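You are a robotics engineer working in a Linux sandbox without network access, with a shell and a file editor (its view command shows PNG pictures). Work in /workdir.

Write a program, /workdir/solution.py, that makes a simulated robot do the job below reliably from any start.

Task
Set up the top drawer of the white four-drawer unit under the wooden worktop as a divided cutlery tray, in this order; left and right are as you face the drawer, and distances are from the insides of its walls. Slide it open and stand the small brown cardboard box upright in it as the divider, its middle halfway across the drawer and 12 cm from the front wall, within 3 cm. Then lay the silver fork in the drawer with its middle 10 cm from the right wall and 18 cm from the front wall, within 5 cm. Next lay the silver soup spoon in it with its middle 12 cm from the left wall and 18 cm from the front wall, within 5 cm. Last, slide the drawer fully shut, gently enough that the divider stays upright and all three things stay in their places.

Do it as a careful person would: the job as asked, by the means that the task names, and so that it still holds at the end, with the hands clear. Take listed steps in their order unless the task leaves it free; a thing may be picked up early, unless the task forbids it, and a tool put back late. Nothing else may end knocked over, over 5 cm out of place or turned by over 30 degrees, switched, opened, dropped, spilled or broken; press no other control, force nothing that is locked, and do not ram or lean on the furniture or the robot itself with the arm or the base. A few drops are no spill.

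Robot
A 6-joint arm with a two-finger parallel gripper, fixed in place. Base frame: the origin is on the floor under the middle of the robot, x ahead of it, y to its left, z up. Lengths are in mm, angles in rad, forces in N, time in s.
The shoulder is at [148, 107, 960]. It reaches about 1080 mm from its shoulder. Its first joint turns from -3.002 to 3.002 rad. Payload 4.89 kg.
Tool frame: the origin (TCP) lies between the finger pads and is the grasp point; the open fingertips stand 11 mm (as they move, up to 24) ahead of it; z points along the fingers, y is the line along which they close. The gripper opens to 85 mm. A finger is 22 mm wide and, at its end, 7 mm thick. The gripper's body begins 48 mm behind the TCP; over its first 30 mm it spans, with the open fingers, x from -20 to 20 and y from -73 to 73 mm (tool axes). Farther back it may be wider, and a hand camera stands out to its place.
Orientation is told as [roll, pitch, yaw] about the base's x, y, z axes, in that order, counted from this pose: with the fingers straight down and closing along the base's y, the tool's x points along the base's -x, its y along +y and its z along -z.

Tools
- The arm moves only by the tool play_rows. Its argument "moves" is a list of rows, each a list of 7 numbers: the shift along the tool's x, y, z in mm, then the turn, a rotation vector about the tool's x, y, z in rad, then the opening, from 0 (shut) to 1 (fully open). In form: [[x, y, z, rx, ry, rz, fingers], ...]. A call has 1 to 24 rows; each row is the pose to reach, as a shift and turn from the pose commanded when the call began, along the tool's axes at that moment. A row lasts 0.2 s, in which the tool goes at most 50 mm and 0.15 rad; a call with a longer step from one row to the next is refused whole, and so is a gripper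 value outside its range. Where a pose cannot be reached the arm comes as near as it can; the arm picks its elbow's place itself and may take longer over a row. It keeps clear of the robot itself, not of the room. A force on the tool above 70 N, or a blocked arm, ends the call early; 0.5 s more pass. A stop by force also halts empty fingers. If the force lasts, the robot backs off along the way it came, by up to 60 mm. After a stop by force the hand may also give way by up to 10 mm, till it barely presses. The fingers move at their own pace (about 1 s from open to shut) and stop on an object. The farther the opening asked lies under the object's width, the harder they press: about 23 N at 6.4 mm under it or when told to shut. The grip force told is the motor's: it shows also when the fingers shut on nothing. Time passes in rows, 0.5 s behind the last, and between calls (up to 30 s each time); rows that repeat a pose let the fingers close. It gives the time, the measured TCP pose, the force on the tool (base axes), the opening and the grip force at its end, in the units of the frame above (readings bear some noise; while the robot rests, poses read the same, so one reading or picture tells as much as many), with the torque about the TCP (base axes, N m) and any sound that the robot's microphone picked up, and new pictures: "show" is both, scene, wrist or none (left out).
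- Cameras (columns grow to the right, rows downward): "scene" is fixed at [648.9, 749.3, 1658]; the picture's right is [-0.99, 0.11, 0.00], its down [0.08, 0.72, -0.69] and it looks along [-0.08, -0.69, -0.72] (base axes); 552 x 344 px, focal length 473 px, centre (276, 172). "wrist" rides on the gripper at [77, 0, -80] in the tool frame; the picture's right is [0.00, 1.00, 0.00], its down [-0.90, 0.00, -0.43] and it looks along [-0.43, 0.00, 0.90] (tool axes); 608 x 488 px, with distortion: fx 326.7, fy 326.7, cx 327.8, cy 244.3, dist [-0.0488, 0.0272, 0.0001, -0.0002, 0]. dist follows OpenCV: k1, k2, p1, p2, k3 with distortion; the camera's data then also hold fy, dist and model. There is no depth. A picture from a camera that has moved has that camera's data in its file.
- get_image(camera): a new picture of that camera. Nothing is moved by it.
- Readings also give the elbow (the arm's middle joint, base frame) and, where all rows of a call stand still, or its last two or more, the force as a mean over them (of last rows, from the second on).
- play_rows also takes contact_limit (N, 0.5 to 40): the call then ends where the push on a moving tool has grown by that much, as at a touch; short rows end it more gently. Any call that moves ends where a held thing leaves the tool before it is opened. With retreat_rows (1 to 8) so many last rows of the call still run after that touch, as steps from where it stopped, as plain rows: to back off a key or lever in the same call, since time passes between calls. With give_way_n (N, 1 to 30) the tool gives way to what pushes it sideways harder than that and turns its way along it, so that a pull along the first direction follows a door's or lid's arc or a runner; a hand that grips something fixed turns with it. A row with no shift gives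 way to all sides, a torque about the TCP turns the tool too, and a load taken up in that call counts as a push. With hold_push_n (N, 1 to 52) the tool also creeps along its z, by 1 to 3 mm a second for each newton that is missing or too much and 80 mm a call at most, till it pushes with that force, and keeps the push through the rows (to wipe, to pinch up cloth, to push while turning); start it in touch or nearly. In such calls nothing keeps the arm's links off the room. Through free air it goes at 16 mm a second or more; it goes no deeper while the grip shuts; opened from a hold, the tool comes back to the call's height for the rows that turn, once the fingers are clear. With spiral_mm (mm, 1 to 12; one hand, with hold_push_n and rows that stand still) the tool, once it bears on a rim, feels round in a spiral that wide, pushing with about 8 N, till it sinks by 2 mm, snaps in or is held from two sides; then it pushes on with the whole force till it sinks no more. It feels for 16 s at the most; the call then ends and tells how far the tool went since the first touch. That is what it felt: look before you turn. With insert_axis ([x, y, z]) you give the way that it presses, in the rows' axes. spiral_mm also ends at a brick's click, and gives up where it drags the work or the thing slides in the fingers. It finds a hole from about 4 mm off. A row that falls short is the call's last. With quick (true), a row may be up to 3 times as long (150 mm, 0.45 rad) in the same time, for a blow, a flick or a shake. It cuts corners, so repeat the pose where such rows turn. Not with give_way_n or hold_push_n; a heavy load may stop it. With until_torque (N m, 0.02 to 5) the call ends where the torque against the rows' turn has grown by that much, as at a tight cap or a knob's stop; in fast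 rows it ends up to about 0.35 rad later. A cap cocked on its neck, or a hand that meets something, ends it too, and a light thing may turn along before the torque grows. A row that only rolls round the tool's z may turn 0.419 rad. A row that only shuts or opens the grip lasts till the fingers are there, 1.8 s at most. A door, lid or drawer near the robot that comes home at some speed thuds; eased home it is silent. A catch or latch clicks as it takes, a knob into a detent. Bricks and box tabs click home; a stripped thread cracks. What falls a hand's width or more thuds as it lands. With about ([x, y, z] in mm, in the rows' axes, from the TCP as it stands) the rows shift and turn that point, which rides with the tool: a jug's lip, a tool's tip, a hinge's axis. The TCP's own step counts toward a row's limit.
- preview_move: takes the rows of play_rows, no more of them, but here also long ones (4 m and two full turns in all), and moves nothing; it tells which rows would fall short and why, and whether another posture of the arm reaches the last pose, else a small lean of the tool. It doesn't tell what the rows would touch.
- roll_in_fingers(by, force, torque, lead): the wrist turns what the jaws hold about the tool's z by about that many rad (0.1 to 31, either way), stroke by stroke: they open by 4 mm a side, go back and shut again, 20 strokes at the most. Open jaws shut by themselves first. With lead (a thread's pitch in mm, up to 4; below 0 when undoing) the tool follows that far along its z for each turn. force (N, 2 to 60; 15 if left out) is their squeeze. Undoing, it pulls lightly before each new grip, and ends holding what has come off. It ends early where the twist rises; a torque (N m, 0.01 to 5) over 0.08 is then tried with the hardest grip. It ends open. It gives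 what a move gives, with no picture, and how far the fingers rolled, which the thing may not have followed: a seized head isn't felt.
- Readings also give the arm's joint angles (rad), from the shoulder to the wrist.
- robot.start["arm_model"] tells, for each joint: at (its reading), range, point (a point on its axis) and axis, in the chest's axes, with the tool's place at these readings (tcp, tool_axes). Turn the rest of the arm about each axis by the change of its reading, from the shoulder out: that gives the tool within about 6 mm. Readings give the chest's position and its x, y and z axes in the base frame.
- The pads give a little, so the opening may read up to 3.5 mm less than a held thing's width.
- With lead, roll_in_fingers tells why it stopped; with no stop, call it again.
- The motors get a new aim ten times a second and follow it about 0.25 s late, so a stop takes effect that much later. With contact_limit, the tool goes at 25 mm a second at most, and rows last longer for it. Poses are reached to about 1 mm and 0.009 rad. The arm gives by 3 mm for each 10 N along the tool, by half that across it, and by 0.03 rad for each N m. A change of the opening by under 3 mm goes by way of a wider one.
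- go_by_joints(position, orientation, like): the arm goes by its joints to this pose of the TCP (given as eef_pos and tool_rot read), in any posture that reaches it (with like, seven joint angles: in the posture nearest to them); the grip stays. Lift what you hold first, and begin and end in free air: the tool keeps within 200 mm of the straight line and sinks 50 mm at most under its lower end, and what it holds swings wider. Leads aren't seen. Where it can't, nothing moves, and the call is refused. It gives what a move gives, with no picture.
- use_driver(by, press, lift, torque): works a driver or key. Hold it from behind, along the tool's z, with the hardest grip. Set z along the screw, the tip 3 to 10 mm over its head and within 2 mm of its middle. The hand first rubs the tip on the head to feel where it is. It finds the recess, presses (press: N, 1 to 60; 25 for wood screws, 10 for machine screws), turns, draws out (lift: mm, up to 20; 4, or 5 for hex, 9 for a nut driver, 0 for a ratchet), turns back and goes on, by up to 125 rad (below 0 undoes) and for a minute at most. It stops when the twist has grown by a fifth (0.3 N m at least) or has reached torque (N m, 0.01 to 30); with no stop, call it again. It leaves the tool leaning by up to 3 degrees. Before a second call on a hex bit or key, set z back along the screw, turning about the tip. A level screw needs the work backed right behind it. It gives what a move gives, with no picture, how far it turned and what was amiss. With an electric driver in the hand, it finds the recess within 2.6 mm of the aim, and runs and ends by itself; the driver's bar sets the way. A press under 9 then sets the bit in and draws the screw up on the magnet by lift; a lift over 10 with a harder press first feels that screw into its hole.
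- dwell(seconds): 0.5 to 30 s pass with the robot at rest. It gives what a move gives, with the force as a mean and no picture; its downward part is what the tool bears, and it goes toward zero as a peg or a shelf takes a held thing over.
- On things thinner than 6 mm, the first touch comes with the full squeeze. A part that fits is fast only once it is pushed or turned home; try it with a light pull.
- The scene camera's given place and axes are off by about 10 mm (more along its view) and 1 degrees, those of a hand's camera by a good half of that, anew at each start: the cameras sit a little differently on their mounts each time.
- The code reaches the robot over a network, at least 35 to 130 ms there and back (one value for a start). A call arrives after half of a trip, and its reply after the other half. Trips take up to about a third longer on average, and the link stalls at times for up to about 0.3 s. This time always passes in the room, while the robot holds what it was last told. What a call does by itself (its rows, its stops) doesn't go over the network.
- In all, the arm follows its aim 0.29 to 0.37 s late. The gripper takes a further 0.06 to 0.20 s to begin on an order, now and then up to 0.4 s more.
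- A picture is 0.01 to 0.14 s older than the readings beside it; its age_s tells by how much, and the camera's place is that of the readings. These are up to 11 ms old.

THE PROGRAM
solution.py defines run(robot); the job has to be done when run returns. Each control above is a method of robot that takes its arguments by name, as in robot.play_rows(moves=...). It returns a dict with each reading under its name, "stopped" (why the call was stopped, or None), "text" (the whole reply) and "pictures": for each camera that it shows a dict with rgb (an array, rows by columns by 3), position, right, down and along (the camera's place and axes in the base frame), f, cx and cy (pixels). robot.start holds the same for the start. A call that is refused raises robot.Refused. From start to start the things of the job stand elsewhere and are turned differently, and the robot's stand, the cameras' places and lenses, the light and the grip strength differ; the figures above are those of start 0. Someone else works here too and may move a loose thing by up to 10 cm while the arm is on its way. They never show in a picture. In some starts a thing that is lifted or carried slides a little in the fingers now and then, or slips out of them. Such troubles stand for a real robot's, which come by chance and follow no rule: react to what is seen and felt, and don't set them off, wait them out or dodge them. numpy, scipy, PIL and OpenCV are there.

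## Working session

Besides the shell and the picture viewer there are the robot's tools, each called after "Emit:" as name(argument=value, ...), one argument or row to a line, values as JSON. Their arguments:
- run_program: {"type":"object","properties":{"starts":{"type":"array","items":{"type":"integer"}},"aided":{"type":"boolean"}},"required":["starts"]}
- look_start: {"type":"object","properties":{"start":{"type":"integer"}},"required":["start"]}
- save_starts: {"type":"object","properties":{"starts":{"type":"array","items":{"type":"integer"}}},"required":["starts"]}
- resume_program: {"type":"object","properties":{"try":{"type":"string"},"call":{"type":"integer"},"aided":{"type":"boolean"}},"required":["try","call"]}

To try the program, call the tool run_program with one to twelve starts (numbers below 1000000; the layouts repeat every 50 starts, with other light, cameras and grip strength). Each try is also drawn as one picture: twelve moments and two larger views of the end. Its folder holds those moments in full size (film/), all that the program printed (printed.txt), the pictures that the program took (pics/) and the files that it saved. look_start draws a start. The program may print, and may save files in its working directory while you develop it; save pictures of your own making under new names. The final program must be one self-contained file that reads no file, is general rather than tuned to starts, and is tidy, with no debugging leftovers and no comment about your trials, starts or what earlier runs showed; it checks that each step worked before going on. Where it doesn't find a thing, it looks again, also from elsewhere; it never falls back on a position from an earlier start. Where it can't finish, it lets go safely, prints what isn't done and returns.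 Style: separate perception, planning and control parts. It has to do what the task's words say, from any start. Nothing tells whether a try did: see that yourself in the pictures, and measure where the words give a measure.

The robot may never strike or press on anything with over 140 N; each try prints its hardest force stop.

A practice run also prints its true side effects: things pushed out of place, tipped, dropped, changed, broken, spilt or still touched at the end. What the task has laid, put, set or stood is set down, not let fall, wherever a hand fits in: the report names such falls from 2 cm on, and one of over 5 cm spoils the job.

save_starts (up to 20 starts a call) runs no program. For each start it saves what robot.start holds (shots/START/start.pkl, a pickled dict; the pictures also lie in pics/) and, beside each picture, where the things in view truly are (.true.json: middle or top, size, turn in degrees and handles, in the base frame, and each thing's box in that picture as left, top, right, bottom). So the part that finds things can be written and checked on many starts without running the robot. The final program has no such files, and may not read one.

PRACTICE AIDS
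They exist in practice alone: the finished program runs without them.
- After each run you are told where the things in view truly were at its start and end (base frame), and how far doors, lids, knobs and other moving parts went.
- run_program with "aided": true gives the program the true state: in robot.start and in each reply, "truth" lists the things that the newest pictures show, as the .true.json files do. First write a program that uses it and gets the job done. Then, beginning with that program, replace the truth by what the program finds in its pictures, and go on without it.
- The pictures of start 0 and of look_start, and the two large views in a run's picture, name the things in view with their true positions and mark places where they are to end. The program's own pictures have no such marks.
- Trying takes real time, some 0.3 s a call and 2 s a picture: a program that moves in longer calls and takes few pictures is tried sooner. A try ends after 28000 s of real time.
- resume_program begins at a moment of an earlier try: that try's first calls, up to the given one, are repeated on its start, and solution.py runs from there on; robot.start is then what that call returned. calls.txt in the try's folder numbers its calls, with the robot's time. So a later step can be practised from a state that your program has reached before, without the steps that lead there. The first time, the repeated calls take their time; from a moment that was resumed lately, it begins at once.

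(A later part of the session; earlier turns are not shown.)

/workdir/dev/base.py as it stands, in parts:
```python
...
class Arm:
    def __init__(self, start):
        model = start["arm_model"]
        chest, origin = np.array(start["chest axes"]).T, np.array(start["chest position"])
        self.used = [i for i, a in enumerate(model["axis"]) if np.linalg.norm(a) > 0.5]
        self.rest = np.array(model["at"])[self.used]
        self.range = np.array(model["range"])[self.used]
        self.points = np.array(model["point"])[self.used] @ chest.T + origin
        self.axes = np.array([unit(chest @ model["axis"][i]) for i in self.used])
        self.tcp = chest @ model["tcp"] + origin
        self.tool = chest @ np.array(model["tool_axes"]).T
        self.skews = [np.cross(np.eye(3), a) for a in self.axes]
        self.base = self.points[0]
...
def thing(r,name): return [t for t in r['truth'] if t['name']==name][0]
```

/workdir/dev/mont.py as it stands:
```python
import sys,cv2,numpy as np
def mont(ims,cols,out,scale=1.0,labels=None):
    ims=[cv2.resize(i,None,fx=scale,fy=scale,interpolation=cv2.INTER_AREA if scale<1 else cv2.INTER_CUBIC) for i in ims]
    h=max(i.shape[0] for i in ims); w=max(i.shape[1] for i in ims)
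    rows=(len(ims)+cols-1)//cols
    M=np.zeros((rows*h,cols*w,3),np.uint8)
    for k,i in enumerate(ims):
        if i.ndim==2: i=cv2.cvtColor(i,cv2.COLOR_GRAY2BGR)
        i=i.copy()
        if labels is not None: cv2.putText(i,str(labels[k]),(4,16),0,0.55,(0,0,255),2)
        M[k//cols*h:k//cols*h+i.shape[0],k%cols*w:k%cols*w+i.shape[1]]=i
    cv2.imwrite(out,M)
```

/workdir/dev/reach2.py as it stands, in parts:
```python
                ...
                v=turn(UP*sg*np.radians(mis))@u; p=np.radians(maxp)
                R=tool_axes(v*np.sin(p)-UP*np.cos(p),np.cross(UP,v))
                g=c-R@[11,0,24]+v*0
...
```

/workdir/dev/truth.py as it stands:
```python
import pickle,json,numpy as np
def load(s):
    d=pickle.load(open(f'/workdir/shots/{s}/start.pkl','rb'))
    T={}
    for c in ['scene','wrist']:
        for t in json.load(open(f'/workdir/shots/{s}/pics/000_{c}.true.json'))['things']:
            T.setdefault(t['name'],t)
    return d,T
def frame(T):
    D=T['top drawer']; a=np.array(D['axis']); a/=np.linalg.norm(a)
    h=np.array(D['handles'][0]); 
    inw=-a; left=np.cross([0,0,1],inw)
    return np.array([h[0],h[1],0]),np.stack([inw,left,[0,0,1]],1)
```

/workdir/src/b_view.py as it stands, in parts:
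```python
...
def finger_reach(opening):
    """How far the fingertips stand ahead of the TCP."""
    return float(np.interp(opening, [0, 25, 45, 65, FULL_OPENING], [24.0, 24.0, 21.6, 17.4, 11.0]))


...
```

View /workdir/view/ped.png

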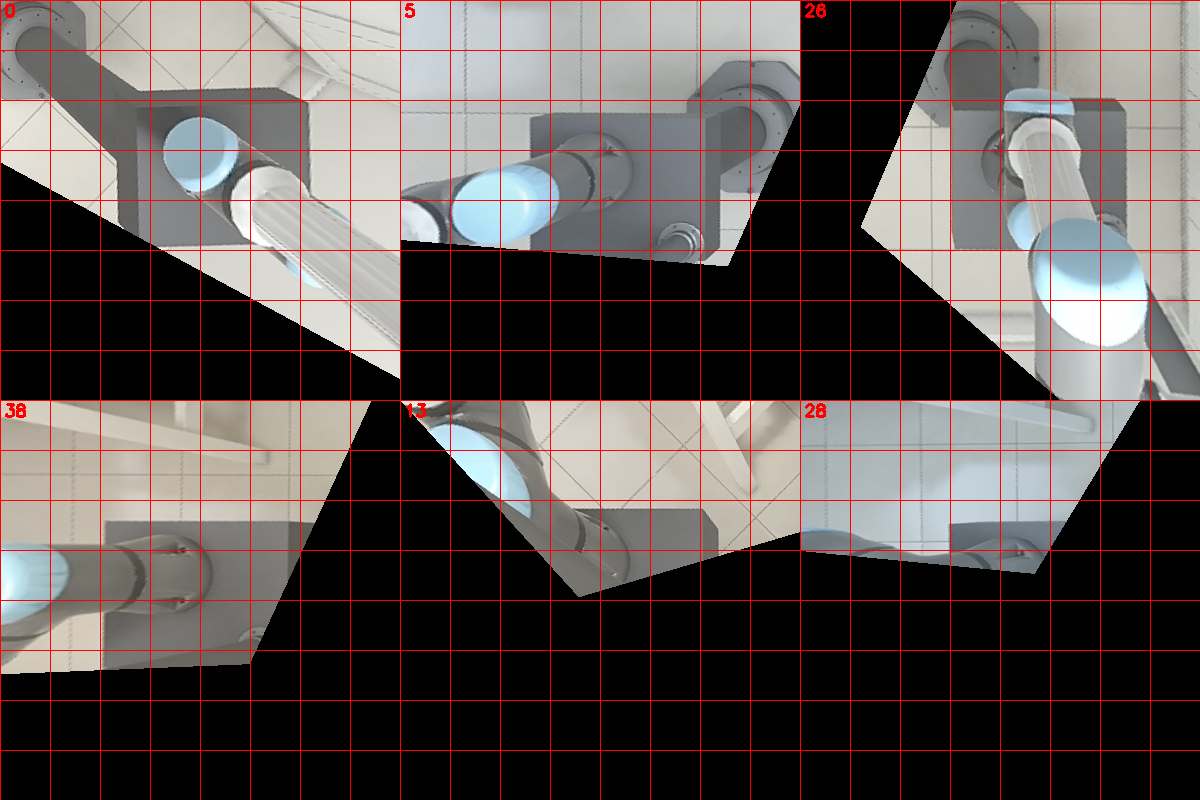

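```bash
cd /workdir; cat > src/a_head.py <<'E'
"""Set up the top drawer as a divided cutlery tray.

Lengths are in mm, angles in rad unless a name says degrees. Places are given in the kitchen frame, which is found
from the pictures: its origin is on the floor under the middle of the shut drawer's handle, x points into the
furniture, y to the left as one faces it, z up.
"""
from dataclasses import dataclass, field, replace
from itertools import combinations, product

import cv2
import numpy as np
from scipy.ndimage import map_coordinates
from scipy.optimize import least_squares, minimize
from scipy.spatial.transform import Rotation

# ----------------------------------------------------------------------------------------------------------------
# Sizes of the furniture, the things and the hand
# ----------------------------------------------------------------------------------------------------------------

WORKTOP_Z, WORKTOP_THICKNESS, WORKTOP_EDGE_X, WORKTOP_END_Y, SINK_X, SINK_Y = 910.0, 40.0, -2.0, 288.0, 90.0, -380.0
HANDLE_Z, HANDLE_LENGTH, HANDLE_THICKNESS = 796.0, 220.0, 12.0
PANEL_X, PANEL_THICKNESS, PANEL_TOP_Z, PANEL_WIDTH = 47.3, 18.0, 866.0, 532.0
FRONT_WALL_X, INNER_WIDTH, WALL_THICKNESS, RIM_Z, FLOOR_Z = 67.5, 448.0, 12.0, 838.0, 760.0
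WORKING_PULL = 370.0

FULL_OPENING, FINGER_WIDTH, FINGER_THICKNESS = 85.0, 22.0, 7.0
CAMERA_PLACE, CAMERA_TILT = np.array([77.0, 0.0, -80.0]), 0.446
FINGERS_DOWN = np.diag([-1.0, 1.0, -1.0])

X, Y, UP = np.eye(3)


@dataclass(frozen=True)
class Kind:
    """One of the things to put away: its size, and its place counted from the front wall and the drawer's middle."""
    name: str
    size: tuple
    from_front: float
    to_left: float
    tolerance: float


BOX = Kind("box", (88.0, 24.0, 72.0), 120.0, 0.0, 30.0)
FORK = Kind("fork", (195.0, 25.0, 22.0), 180.0, 100.0 - INNER_WIDTH / 2, 50.0)
SPOON = Kind("spoon", (177.0, 45.0, 18.0), 180.0, INNER_WIDTH / 2 - 120.0, 50.0)
NECK_WIDTH = 9.0


class Trouble(Exception):
    """A step could not be done."""


# ----------------------------------------------------------------------------------------------------------------
# Geometry
# ----------------------------------------------------------------------------------------------------------------

def length(vectors):
    return np.linalg.norm(vectors, axis=-1)


def unit(vectors):
    return vectors / length(vectors)[..., None]


def flat(vectors):
    return np.asarray(vectors, float) * [1, 1, 0]


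def heading(angle):
    return np.stack([np.cos(angle), np.sin(angle), np.zeros_like(angle)], -1)


def bearing(vectors):
    return np.arctan2(vectors[..., 1], vectors[..., 0])


def wrap(angle, period=2 * np.pi):
    return (angle + period / 2) % period - period / 2


def turn(vectors):
    return Rotation.from_rotvec(vectors).as_matrix()


def about(axis, angles):
    return turn(np.multiply.outer(angles, axis))


def turn_vector(matrices):
    return Rotation.from_matrix(matrices).as_rotvec()


def inverse(matrices):
    return np.swapaxes(matrices, -1, -2)


def apply(matrices, vectors):
    return np.einsum("...ij,...j->...i", matrices, vectors)


def choices(*values):
    """Every combination of the values, as one array for each."""
    return np.array(list(product(*values)), float).T


def both_ways(*degrees):
    return np.radians([0, *degrees, *(-np.array(degrees))])


def grid(first, second, step):
    """The points of a map: two (direction, from, to) spans, sampled at the given step."""
    (a, *span_a), (b, *span_b) = first, second
    return np.arange(*span_a, step)[:, None, None] * a + np.arange(*span_b, step)[None, :, None] * b


class Frame:
    """A level frame, placed in the robot's base frame."""

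    def __init__(self, origin=np.zeros(3), angle=0.0):
        self.origin, self.angle, self.axes = origin, angle, about(UP, angle)

    def local(self, points):
        return (np.asarray(points) - self.origin) @ self.axes

    def moved(self, shift, angle=0.0):
        return Frame(self.origin + self.axes @ shift, self.angle + angle)


@dataclass
class Block:
    """A cuboid; its axes are the columns of a matrix."""
    centre: np.ndarray
    size: np.ndarray
    axes: np.ndarray = field(default_factory=lambda: np.eye(3))

    @classmethod
    def spanning(cls, *spans):
        return cls(np.mean(spans, 1), np.ptp(spans, axis=1))

    def distance(self, points):
        return length(np.maximum(np.abs((points - self.centre) @ self.axes) - self.size / 2, 0))

    def corners(self):
        return self.centre + (choices(*[(-0.5, 0.5)] * 3).T * self.size) @ self.axes.T


@dataclass
class Thing:
    """A thing as it lies. Its axes run along its length (towards a piece of cutlery's head), width and height."""
    kind: Kind
    centre: np.ndarray
    axes: np.ndarray

    @property
    def height(self):
        return np.abs(self.axes[2]) @ self.kind.size

    @property
    def level(self):
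        return self.centre[2] - self.height / 2

    def blocks(self, margin=0.0):
        """Its rough shape, grown sideways by a margin."""
        size, grown = np.array(self.kind.size), 2 * margin * (np.abs(self.axes[2]) < 0.5)
        if self.kind is BOX:
            return [Block(self.centre, size + grown, self.axes)]
        return [Block(self.centre, np.array([size[0], NECK_WIDTH, size[2]]) + grown, self.axes),
                Block(self.centre + self.axes[:, 0] * size[0] * 0.34, size * [0.32, 1, 1] + grown, self.axes)]


E
cat > src/e_plan.py <<'E'
# ----------------------------------------------------------------------------------------------------------------
# Planning: models of the arm and the kitchen
# ----------------------------------------------------------------------------------------------------------------

class Arm:
    """The arm's kinematics and rough shape in a frame. Joint angles and poses come in batches."""

    def __init__(self, start, frame):
        model = start["arm_model"]
        chest, origin = frame.axes.T @ np.transpose(start["chest axes"]), frame.local(start["chest position"])
        used = length(model["axis"]) > 0.5
        self.rest = np.array(model["at"])[used]
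        self.lowest, self.highest = (np.array(model["range"])[used] + [0.15, -0.15]).T
        self.points = np.array(model["point"])[used] @ chest.T + origin
        self.axes = unit(np.array(model["axis"])[used] @ chest.T)
        self.tcp, self.tool = chest @ model["tcp"] + origin, chest @ np.transpose(model["tool_axes"])
        self.shoulder = self.points[0]
        self.stand = [Block(origin + chest @ [30, -40, -560], np.array([280, 350, 800]), chest),
                      Block(self.shoulder - 20 * UP, np.array([300, 300, 280]), chest)]

    def forward(self, joints):
        """The tool's position and orientation, and the joints' points and axes."""
        rot, shift, points, axes = np.tile(np.eye(3), (len(joints), 1, 1)), 0, [], []
        for point, axis, angles in zip(self.points, self.axes, (joints - self.rest).T):
            points.append(rot @ point + shift)
            axes.append(rot @ axis)
            rot = rot @ about(axis, angles)
            shift = points[-1] - rot @ point
        return rot @ self.tcp + shift, rot @ self.tool, np.stack(points, 1), np.stack(axes, 1)

    def solve(self, pos, rot):
        """Joint angles with the elbow up that give these poses, and which poses are reached."""
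        joints = np.tile([0, 0.3, 1.3, 1.6, np.pi / 2, 0], (len(pos), 1))
        joints[:, 0] = wrap(self.rest[0] + bearing(pos - self.shoulder) - bearing(self.tcp - self.shoulder))
        joints[:, 5] = turn_vector(inverse(self.forward(joints)[1]) @ rot)[:, 2]
        for _ in range(18):
            pos_now, rot_now, points, axes = self.forward(joints)
            error = np.c_[(pos - pos_now) / 300, turn_vector(rot @ inverse(rot_now))]
            effect = np.concatenate([np.cross(axes, pos_now[:, None] - points) / 300, axes], 2)
            step = np.linalg.solve(effect @ inverse(effect) + 1e-3 * np.eye(6), effect @ error[..., None])[..., 0]
            joints += step / np.maximum(1, np.abs(step).max(1, keepdims=True) / 0.5)
            joints[:, :5] = np.clip(joints[:, :5], self.lowest[:5], self.highest[:5])
        joints[:, 5] = wrap(joints[:, 5])
        return joints, (length(error) < 2e-3) & (np.abs(joints[:, 5]) < self.highest[5])

    def balls(self, joints, opening, load=()):
        """Centres and radii of balls that cover the arm and the hand, and a load of balls in the tool's frame."""
        pos, rot, points, _ = self.forward(joints)
        hand = [(0, 0, -78, 42), (0, 0, -120, 48), (0, 0, -180, 50), (0, 0, -242, 62), (-48, 0, -112, 22),
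                (77, 12, -88, 16), (77, -12, -88, 16), (58, 0, -112, 24), *load]
        half, tip = np.full(len(joints), opening / 2), finger_reach(opening)
        for side in (1, -1):
            hand += [(6, side * (half + 4), tip - 5, 5), (-6, side * (half + 4), tip - 5, 5),
                     (0, side * (half + 12), tip - 30, 13), (0, side * (half + 16), -42, 17)]
        hand = np.stack([np.stack(np.broadcast_arrays(half, *ball)[1:], -1) for ball in hand], 1)
        elbow, wrist = points[:, 2], points[:, 3]
        arm = np.stack([elbow + (wrist - elbow) * share for share in (0, 0.3, 0.55, 0.8, 1)] + [points[:, 4]], 1)
        return (np.concatenate([pos[:, None] + hand[..., :3] @ inverse(rot), arm], 1),
                np.r_[hand[0, :, 3], 75, 50, 50, 50, 62, 62])


@dataclass
class Kitchen:
    """What is known of the kitchen: how far the drawer is pulled out, and where the things were last seen."""
    pulled: float = 0.0
    things: dict = field(default_factory=dict)

    def furniture(self):
        inner, outer, front = INNER_WIDTH / 2, PANEL_WIDTH / 2, PANEL_X - PANEL_THICKNESS / 2
        out, run, wall = self.pulled, (-1500, WORKTOP_END_Y), inner + WALL_THICKNESS
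        spans = {
            "worktop": [(WORKTOP_EDGE_X - 3, 650), run, (WORKTOP_Z - WORKTOP_THICKNESS, WORKTOP_Z)],
            "cupboards": [(front, 650), run, (0, WORKTOP_Z)],
            "other handles": [(-10, front), run, (0, FLOOR_Z - 20)],
            "back of the worktop": [(520, 650), run, (0, 1400)],
            "kettle's corner": [(330, 650), (10, WORKTOP_END_Y), (0, 1150)],
            "side table": [(-350, 650), (WORKTOP_END_Y + 70, 1500), (0, WORKTOP_Z)],
            "things on the side table": [(200, 650), (WORKTOP_END_Y + 70, 1500), (0, 1200)],
            "handle": [(-6 - out, 6 - out), (-HANDLE_LENGTH / 2, HANDLE_LENGTH / 2), (HANDLE_Z - 6, HANDLE_Z + 6)],
            "front panel": [(front - out, front + PANEL_THICKNESS - out), (-outer, outer), (720, PANEL_TOP_Z)],
            "front wall": [(front - out, FRONT_WALL_X + 3 - out), (-wall, wall), (FLOOR_Z, RIM_Z)],
            "left wall": [(front - out, front), (inner - 3, wall), (FLOOR_Z, RIM_Z)],
            "right wall": [(front - out, front), (-wall, 3 - inner), (FLOOR_Z, RIM_Z)],
            "drawer floor": [(front - out, front), (-wall, wall), (720, FLOOR_Z)]}
        return [Block.spanning(*span) for span in spans.values()]

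    def obstacles(self, margin=0.0, without=None):
        loose = [block for kind, thing in self.things.items() if kind is not without for block in thing.blocks(margin)]
        return self.furniture() + loose

    def goal(self, kind):
        """The thing as it is to end, lengthwise from front to back."""
        return Thing(kind, np.array([FRONT_WALL_X + kind.from_front - self.pulled, kind.to_left,
                                     FLOOR_Z + kind.size[2] / 2]), np.eye(3))


# ----------------------------------------------------------------------------------------------------------------
# Planning: moves
# ----------------------------------------------------------------------------------------------------------------

@dataclass
class Grip:
    """Poses of the tool at a thing, with the opening to come with and the thing's pose in the shut fingers."""
    pos: np.ndarray
    rot: np.ndarray
    opening: np.ndarray
    held_centre: np.ndarray = None
    held_axes: np.ndarray = None

    def __getitem__(self, index):
        return Grip(*(part if part is None else part[index] for part in vars(self).values()))

    def above(self, height):
        """The tool's position this much higher, and a little back along the fingers."""
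        way = UP - self.rot[..., 2]
        return self.pos + way * height / way[..., 2:]

    def moved_to(self, centre, axes, opening):
        """The same grip when the held thing has been brought into another pose."""
        rot = axes @ inverse(self.held_axes)
        return replace(self, pos=centre - apply(rot, self.held_centre), rot=rot,
                       opening=np.full_like(self.opening, opening))

    def load(self, kind):
        """Balls in the tool's frame that cover the held thing."""
        room = np.maximum(np.array(kind.size) / 2 - 12, 0)
        inside = np.unique(choices(np.linspace(-1, 1, 5), (-1, 1), (-1, 1)).T * room, axis=0)
        return [(*(self.held_centre + self.held_axes @ point), 14) for point in inside]


def fingertip_depth(rot, opening):
    """How far the lowest corner of a fingertip lies under the TCP."""
    slope = np.abs(rot[..., 2, :])
    return slope[..., 0] * FINGER_WIDTH / 2 + slope[..., 1] * (opening / 2 + FINGER_THICKNESS) \
        + slope[..., 2] * finger_reach(opening)


def possible_grips(thing):
    """Ways to take hold of a thing, the plainest first.

    The hand may be pitched about the line along which it closes. It may also be skewed or rolled against the
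    thing, which then turns into line as the fingers shut.
    """
    along, is_box = thing.axes[:, 0], thing.kind is BOX
    shift, pitch, skew, roll, side, margin = choices(
        (0, 16, -16), both_ways(10, 20, 30, 38, 44, 49), both_ways(15) if is_box else both_ways(12, 24, 36, 48, 60),
        both_ways(10, 20, 30) if is_box else [0], (0, np.pi), (17, 8))
    in_line = about(UP, bearing(along) + side) @ FINGERS_DOWN @ about(Y, pitch)
    mismatch = about(UP, skew) @ about(along, roll)
    pivot = thing.centre + np.outer(shift, along)
    if is_box:
        pivot[:, 2] += thing.height / 2 - 17
        reach = np.zeros_like(pivot)
    else:
        pad = np.outer(np.sin(2 * pitch), -X) * FINGER_WIDTH / 2 + finger_reach(0) * UP
        reach = flat(apply(in_line, pad)) - np.outer(fingertip_depth(in_line, 0), UP)
        pivot[:, 2] = thing.level
    width = thing.kind.size[1] if is_box else NECK_WIDTH
    opening = (width + 2 * margin + FINGER_WIDTH * np.abs(np.sin(skew)) + 40 * np.abs(np.sin(roll))) / np.cos(skew)
    grips = Grip(pivot - apply(mismatch, reach), mismatch @ in_line, np.minimum(opening, FULL_OPENING),
                 apply(inverse(in_line), thing.centre - pivot + reach), inverse(in_line) @ thing.axes)
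    cost = np.degrees(np.abs(pitch) + 1.5 * np.abs(skew) + 1.3 * np.abs(roll)) + np.abs(shift) - 3 * margin
    return grips[np.argsort(cost, kind="stable")]


class Planner:
    """Chooses poses that the arm reaches without touching anything."""

    def __init__(self, arm, kitchen):
        self.arm, self.kitchen = arm, kitchen

    def clearance(self, joints, opening, blocks, load=()):
        centres, radii = self.arm.balls(joints, opening, load)
        return np.min([block.distance(centres) - radii for block in blocks + self.arm.stand], axis=(0, 2))

    def possible(self, pos, rot, opening, blocks, clearance=-0.5):
        joints, reached = self.arm.solve(pos, rot)
        return reached & (self.clearance(joints, opening, blocks) > clearance)

    def approachable(self, grips, heights, blocks):
        """The indices of those grips that can be come to from these heights above them."""
        left = np.arange(len(grips.pos))
        for height in heights:
            some = grips[left]
            left = left[self.possible(some.above(height), some.rot, some.opening, blocks)] if len(left) else left
        return left

    def route(self, joints, pos, rot, opening, load=()):
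        """Poses that lead from these joint angles to a pose, over the obstacles where need be."""
        goal, reached = self.arm.solve(pos[None], rot[None])
        if not reached[0]:
            raise Trouble("a pose is out of reach")
        ends, blocks = np.r_[[joints], goal], self.kitchen.obstacles()
        needed = min(15, self.clearance(ends, opening, blocks, load).min() - 4)
        end_pos, end_rot = self.arm.forward(ends)[:2]
        for rise, back in sorted(product((0, 40, 90, 160, 260), (0, 50, 120, -50)), key=np.linalg.norm):
            vias, reached = self.arm.solve(end_pos + rise * UP - back * unit(flat(end_pos - self.arm.shoulder)), end_rot)
            corners = [joints, *vias[reached], goal[0]] if rise or back else ends
            path = np.concatenate([np.linspace(a, b, 2 + int(np.abs(b - a).max() / 0.01))
                                   for a, b in zip(corners, corners[1:])])
            if self.clearance(path, opening, blocks, load).min() > needed:
                return list(zip(*self.arm.forward(path)[:2]))[1:-1] + [(pos, rot)]
        raise Trouble("there is no free way for the arm")

    def viewpoint(self, joints, target, distance, direction, roll=None):
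        """A pose from which the hand camera sees the target, as nearly as may be in this direction."""
        slant, azimuth, spin, scale = choices(np.radians(np.arange(1, 80, 12)), *[np.arange(12) * np.pi / 6] * 2,
                                              (1, 0.8))
        camera = about(UP, azimuth) @ about(Y, -slant) @ FINGERS_DOWN @ about(UP, spin)
        rot = camera @ about(Y, CAMERA_TILT)
        pos = target - camera[..., 2] * distance * scale[:, None] - rot @ CAMERA_PLACE
        options, reached = self.arm.solve(pos, rot)
        cost = np.arccos(np.clip(camera[..., 2] @ unit(direction), -1, 1)) + (1 - scale) \
            + 0.06 * length(options - joints) + 0.15 * np.abs(options[:, 4] - np.pi / 2)
        if roll is not None:
            cost += 0.3 * np.abs(options[:, 5] - roll)
        cost[~reached | (self.clearance(options, FULL_OPENING, self.kitchen.obstacles()) < 60)] = np.inf
        if np.isinf(cost.min()):
            raise Trouble("there is no place to look from")
        return pos[cost.argmin()], rot[cost.argmin()]

    def drawer_stroke(self, goal):
        """The grip, on the handle or else on the front panel's edge, that slides the drawer farthest towards a goal.

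        Gives the grip, the width that it holds, and the pull that it gets to.
        """
        lean, swivel, side, across = choices(np.radians([70, 62, 80, 0]), both_ways(15, 30), (1, -1), (0, 1, -1))
        on_handle = lean > 0
        rot = about(Y, -lean) @ about(UP, side * np.pi / 2) @ FINGERS_DOWN @ about(Y, swivel)
        shut = np.where(on_handle[:, None], HANDLE_Z * UP + np.outer(across, 30 * Y),
                        [PANEL_X, 0, PANEL_TOP_Z - 4] + np.outer(across, 70 * Y))
        width = np.where(on_handle, HANDLE_THICKNESS, PANEL_THICKNESS)
        pulls = np.linspace(self.kitchen.pulled, goal, 13)
        going, farthest = np.ones(len(rot), bool), np.zeros(len(rot), int)
        for step, pulled in enumerate(pulls):
            blocks, pos = Kitchen(pulled).furniture(), shut - pulled * X
            going &= self.possible(pos, rot, width + 32, blocks, 3)
            free = going & self.possible(pos - DRAWER_APPROACH * rot[..., 2], rot, width + 32, blocks, 3)
            going &= free | (step > 0)
            farthest[free] = step
        best = np.argmax(farthest + on_handle - np.abs(swivel) - 0.2 * np.abs(across))
        if farthest[best] == 0:
            raise Trouble("the drawer is out of reach")
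        return Grip(shut - pulls[0] * X, rot, width + 32)[best], width[best], pulls[farthest[best]]

    def transfer(self, thing, goals):
        """The plainest grip that both takes a thing and sets it down as one of the goals, at either end; or None."""
        grips, kind = possible_grips(thing), thing.kind
        release = (kind.size[1] if kind is BOX else NECK_WIDTH) + 24
        for first in range(0, len(grips.pos), 200):
            picks = grips[first:first + 200]
            picks = picks[self.approachable(picks, (0, HOVER / 2, HOVER), self.kitchen.obstacles(4))]
            best = None
            for goal in goals:
                places = picks.moved_to(goal.centre, goal.axes, release)
                blocks = self.kitchen.obstacles(4, without=kind) + goal.blocks()
                top = CARRY_Z - goal.level
                good = self.approachable(places, (0, top, top / 3, top * 2 / 3), blocks)
                if len(good) and (best is None or good[0] < best[0]):
                    best = good[0], places[good[0]], goal
            if best:
                return picks[best[0]], *best[1:]
        return None

    def handier_places(self, thing):
        """Free places on the worktop for a piece of cutlery that are nearer to the arm, the nearest first."""
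        others = [block for kind, other in self.kitchen.things.items() if kind is not thing.kind
                  for block in other.blocks()]
        places = []
        for x, y, angle in choices(range(80, 200, 25), range(-280, 160, 40), np.arange(12) * np.pi / 6).T:
            place = Thing(thing.kind, np.array([x, y, thing.centre[2]]), about(UP, angle))
            line = place.centre + np.outer(np.linspace(-0.5, 0.5, 9), heading(angle)) * thing.kind.size[0]
            if line[:, 0].min() > WORKTOP_EDGE_X + 45 and line[:, 1].min() > SINK_Y + 45 \
                    and all(block.distance(line).min() > 45 for block in others):
                places.append(place)

        def effort(place):
            out = flat(place.centre - self.arm.shoulder)
            return length(out) - 100 * abs(unit(out) @ place.axes[:, 0])

        return sorted((place for place in places if effort(place) < effort(thing) - 20), key=effort)[:16]


E
python - <<'E'
import re
p='/workdir/src/a_head.py'; s=open(p).read()
s=s.replace("WORKING_PULL = 370.0\n","\nWORKING_PULL, DRAWER_APPROACH, HOVER, CARRY_Z = 370.0, 60.0, 100.0, WORKTOP_Z + 45\n")
open(p,'w').write(s)
p='/workdir/src/b_view.py'; s=open(p).read()
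s=s.replace("return float(np.interp(opening, [0, 25, 45, 65, FULL_OPENING], [24.0, 24.0, 21.6, 17.4, 11.0]))","return np.interp(opening, [0, 25, 45, 65, FULL_OPENING], [24.0, 24.0, 21.6, 17.4, 11.0])")
open(p,'w').write(s)
E
cat > dev/lib.py <<'E'
import sys,glob,pickle,time; sys.path.insert(0,'/workdir/dev')
exec(compile(''.join(open(f).read() for f in sorted(glob.glob('/workdir/src/[a-e]_*.py'))),'parts','exec'))
import truth
from mont import mont
NAMES={'stock cube box':BOX,'fork':FORK,'soup spoon':SPOON}
def true_frame(s):
    d,T=truth.load(s%50); o,R=truth.frame(T); return Frame(o,bearing(R[:,0]))
def true_things(ts,f):
    return {NAMES[t['name']]:Thing(NAMES[t['name']],f.local(t['centre']),about(UP,np.radians(t['yaw'])-f.angle)) for t in ts if t['name'] in NAMES}
E
cat > dev/p1.py <<'E'
from lib import *
def desc(g,t):
    y=g.rot[:,1]; return f"lean{np.degrees(np.arccos(-g.rot[2,2])):.0f} roll{np.degrees(np.arcsin(abs(y[2]))):.0f} skew{np.degrees(np.arcsin(abs(unit(flat(y))@t.axes[:,0]))):.0f} w{g.opening:.0f}"
for s in (map(int,sys.argv[1:]) if sys.argv[1:] else range(50)):
    d,T=truth.load(s); f=true_frame(s); K=Kitchen(0,true_things(T.values(),f)); P=Planner(Arm(d,f),K)
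    out=[]; t0=time.time()
    try:
        for goal in (WORKING_PULL,0):
            while K.pulled!=goal:
                g,w,p=P.drawer_stroke(goal); K.pulled=p; out.append(f"{'H' if w<15 else 'P'}{p:.0f}")
            if goal:
                for k in (BOX,FORK,SPOON):
                    if k not in K.things: out.append('?'); continue
                    for n in range(3):
                        t=K.things[k]; G=K.goal(k)
                        r=P.transfer(t,[G,replace(G,axes=about(UP,np.pi))]); via=''
                        if r is None: r=P.transfer(t,P.handier_places(t)); via=' VIA'
                        if r is None: out.append(f'{k.name} FAIL'); del K.things[k]; break
                        out.append(f"[{k.name} {desc(r[0],t)}{via}]"); K.things[k]=r[2]
                        if not via: break
    except Trouble as e: out.append(f'TROUBLE {e}')
    print(s,' '.join(out),f'{time.time()-t0:.0f}s',flush=True)
E
cd dev; python p1.py
```

```text
0 H370 [box lean0 roll0 skew0 w58] [fork lean10 roll0 skew0 w43] [spoon lean20 roll0 skew0 w43] H0 2s
1 H370 [box lean0 roll0 skew0 w58] [fork lean0 roll0 skew0 w43] [spoon lean0 roll0 skew0 w43] H0 2s
2 H308 P370 [box lean0 roll0 skew0 w58] [fork lean0 roll0 skew0 w43] [spoon lean10 roll0 skew0 w43] P123 H0 3s
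3 H370 [box lean10 roll0 skew0 w58] [fork lean30 roll0 skew12 w49] [spoon lean30 roll0 skew0 w43] H0 2s
4 H370 [box lean10 roll10 skew0 w65] [fork lean20 roll0 skew0 w43] [spoon lean20 roll0 skew0 w43] H0 1s
5 H370 [box lean10 roll0 skew0 w58] [fork lean0 roll0 skew0 w43] [spoon lean49 roll0 skew24 w57 VIA] [spoon lean0 roll0 skew0 w43] H0 2s
6 H370 [box lean20 roll20 skew0 w72] [fork lean0 roll0 skew0 w43] [spoon lean44 roll0 skew12 w49 VIA] [spoon lean0 roll0 skew0 w43] H0 3s
7 H216 P370 [box lean0 roll0 skew0 w58] [fork lean20 roll0 skew0 w43] [spoon lean30 roll0 skew0 w43] P123 H0 2s
8 H370 [box lean30 roll30 skew0 w78] [fork lean38 roll0 skew48 w85] [spoon lean20 roll0 skew0 w43] H0 2s
9 H370 [box lean10 roll0 skew0 w58] [fork lean30 roll0 skew48 w85] [spoon lean30 roll0 skew12 w49] H0 1s
10 H278 P370 [box lean20 roll20 skew0 w72] [fork lean10 roll0 skew0 w43] [spoon lean20 roll0 skew0 w43] P123 H0 2s
11 H370 [box lean0 roll0 skew0 w58] [fork lean30 roll0 skew24 w57] [spoon lean20 roll0 skew0 w43] H0 2s
12 H370 [box lean20 roll20 skew0 w72] [fork lean49 roll0 skew60 w85 VIA] [fork lean20 roll0 skew0 w43] [spoon lean10 roll0 skew0 w43] H0 2s
13 H278 P370 [box lean20 roll20 skew0 w72] [fork lean20 roll0 skew12 w49] [spoon lean0 roll0 skew0 w43] P123 H0 3s
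14 H370 [box lean31 roll30 skew0 w78] [fork lean20 roll0 skew0 w43] [spoon lean30 roll0 skew12 w49] H0 2s
15 H370 [box lean0 roll0 skew0 w58] [fork lean20 roll0 skew0 w43] [spoon lean10 roll0 skew0 w43] H0 2s
16 H247 P370 [box lean30 roll30 skew0 w78] [fork lean0 roll0 skew0 w43] [spoon lean10 roll0 skew0 w43] P123 H0 4s
17 H370 [box lean10 roll10 skew0 w65] [fork lean10 roll0 skew0 w43] [spoon lean30 roll0 skew0 w43] H0 2s
18 H370 [box lean10 roll10 skew0 w65] [fork lean0 roll0 skew0 w43] [spoon lean30 roll0 skew0 w43] H0 2s
19 H370 [box lean0 roll0 skew0 w58] [fork lean20 roll0 skew12 w49] [spoon lean20 roll0 skew0 w43] H0 2s
20 H370 [box lean30 roll30 skew0 w78] [fork lean30 roll0 skew0 w43] [spoon lean30 roll0 skew0 w43] H0 2s
21 H247 P370 [box lean0 roll0 skew0 w58] [fork lean0 roll0 skew0 w43] [spoon lean30 roll0 skew24 w57] P123 H0 4s
22 H370 [box lean0 roll0 skew0 w58] [fork lean30 roll0 skew24 w57] [spoon lean38 roll0 skew12 w49] H0 3s
23 H370 [box lean0 roll0 skew0 w58] [fork lean0 roll0 skew0 w43] [spoon lean30 roll0 skew36 w69] H0 3s
24 H370 [box lean10 roll0 skew0 w58] [fork lean20 roll0 skew0 w43] [spoon lean20 roll0 skew48 w85] H0 3s
25 H308 P370 [box lean0 roll0 skew0 w58] [fork lean0 roll0 skew0 w43] [spoon lean10 roll0 skew0 w43] P123 H0 5s
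26 H370 [box lean0 roll0 skew0 w58] [fork lean0 roll0 skew0 w43] [spoon lean20 roll0 skew0 w43] H0 2s
27 H370 [box lean0 roll0 skew0 w58] [fork lean0 roll0 skew0 w43] [spoon lean49 roll0 skew24 w57 VIA] [spoon lean0 roll0 skew0 w43] H0 4s
28 H216 P370 [box lean0 roll0 skew0 w58] [fork lean10 roll0 skew0 w43] [spoon lean30 roll0 skew0 w43] P123 H0 3s
29 H370 [box lean0 roll0 skew0 w58] [fork lean0 roll0 skew0 w43] [spoon lean0 roll0 skew0 w43] H0 3s
30 H370 [box lean10 roll10 skew0 w65] [fork lean38 roll0 skew24 w57] [spoon lean44 roll0 skew48 w85 VIA] [spoon lean30 roll0 skew0 w43] H0 4s
31 H370 [box lean0 roll0 skew0 w58] [fork lean38 roll0 skew24 w57] [spoon lean30 roll0 skew0 w43] H0 2s
32 H370 [box lean20 roll20 skew0 w72] [fork lean20 roll0 skew0 w43] [spoon lean20 roll0 skew0 w43] H0 1s
33 H370 [box lean10 roll0 skew0 w58] [fork lean10 roll0 skew0 w43] [spoon lean20 roll0 skew0 w43] H0 1s
34 H370 [box lean0 roll0 skew0 w58] [fork lean10 roll0 skew0 w43] [spoon lean20 roll0 skew0 w43] H0 2s
35 H370 [box lean22 roll10 skew0 w65] [fork lean20 roll0 skew0 w43] [spoon lean38 roll0 skew48 w85] H0 2s
36 H247 P370 [box lean0 roll0 skew0 w58] [fork lean30 roll0 skew24 w57] [spoon lean10 roll0 skew0 w43] P123 H0 4s
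37 H370 [box lean0 roll0 skew0 w58] [fork lean0 roll0 skew0 w43] [spoon lean0 roll0 skew0 w43] H0 2s
38 H247 P370 [box lean0 roll0 skew0 w58] [fork lean0 roll0 skew0 w43] [spoon lean0 roll0 skew0 w43] P123 H0 3s
39 H370 [box lean0 roll0 skew0 w58] [fork lean0 roll0 skew0 w43] [spoon lean20 roll0 skew0 w43] H0 3s
40 H370 [box lean0 roll0 skew0 w58] [fork lean0 roll0 skew0 w43] [spoon lean38 roll0 skew24 w57] H0 3s
41 H370 [box lean0 roll0 skew0 w58] [fork lean0 roll0 skew0 w43] [spoon lean20 roll0 skew12 w49] H0 3s
42 H370 [box lean0 roll0 skew0 w58] [fork lean0 roll0 skew0 w43] [spoon lean30 roll0 skew24 w57] H0 3s
43 H370 [box lean0 roll0 skew0 w58] [fork lean0 roll0 skew0 w43] [spoon lean38 roll0 skew60 w85] H0 3s
44 H370 [box lean0 roll0 skew0 w58] [fork lean0 roll0 skew0 w43] [spoon lean30 roll0 skew12 w49] H0 2s
45 H308 P370 [box lean0 roll0 skew0 w58] [fork lean0 roll0 skew0 w43] [spoon lean30 roll0 skew0 w43] P123 H0 3s
46 H370 [box lean10 roll0 skew0 w58] [fork lean20 roll0 skew0 w43] [spoon lean30 roll0 skew0 w43] H0 2s
47 H185 P370 [box lean0 roll0 skew0 w58] [fork lean0 roll0 skew0 w43] [spoon lean30 roll0 skew0 w43] P123 H0 3s
48 H308 P370 [box lean0 roll0 skew0 w58] [fork lean0 roll0 skew0 w43] [spoon lean30 roll0 skew24 w57] P123 H0 3s
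49 H370 [box lean10 roll0 skew0 w58] [fork lean30 roll0 skew0 w43] [spoon lean49 roll0 skew60 w85 VIA] [spoon lean10 roll0 skew0 w43] H0 2s
```

```bash
cd /workdir; ls src dev; grep -h -o "stopped[^\n]*" runs/*/calls.txt | sort | uniq -c | sort -rn | head; head -20 runs/009_start12/calls.txt; grep -h "touch\|contact\|stop" runs/009_start12/printed.txt | head -5
```

```text
dev:
base.py
cam.py
exp1.py
exp2.py
exp3.py
exp4.py
exp5.py
kin.py
lib.py
m1.npy
mont.py
p1.py
reach.py
reach2.py
t1.py
t2.py
t3.py
t4.py
t5.py
t6.py
truth.py

src:
a_head.py
b_view.py
c_furniture.py
e_plan.py
1 2.1 s play_rows
2 2.1 s get_image
3 3.5 s play_rows
4 6.9 s play_rows
5 11.2 s play_rows
6 11.3 s get_image
7 12.9 s play_rows
8 13.0 s get_image
9 13.0 s get_image
10 14.3 s play_rows
11 14.3 s get_image
12 16.0 s play_rows
13 16.1 s get_image
14 18.6 s play_rows
15 20.4 s play_rows
16 24.0 s play_rows
17 24.0 s get_image
18 25.0 s play_rows
19 25.1 s get_image
20 26.9 s play_rows
t 31.6 pos [66.5, -247.0, 937.5] F [0.4, -0.3, -0.1] w 23.8 ff 0.1 stopped in row 1: the force on the tool  
t 43.7 pos [58.9, -245.0, 935.5] F [-0.1, 0.1, 0.0] w 7.3 ff 5.5 stopped in row 1: the force on the tool  
t 51.5 pos [58.1, -244.1, 938.1] F [0.1, -0.1, 1.2] w 23.6 ff 0.1 stopped in row 1: the force on the tool  
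t 64.2 pos [49.1, -245.2, 936.3] F [-0.6, -0.3, -0.3] w 7.6 ff 5.6 stopped in row 1: the force on the tool  
```

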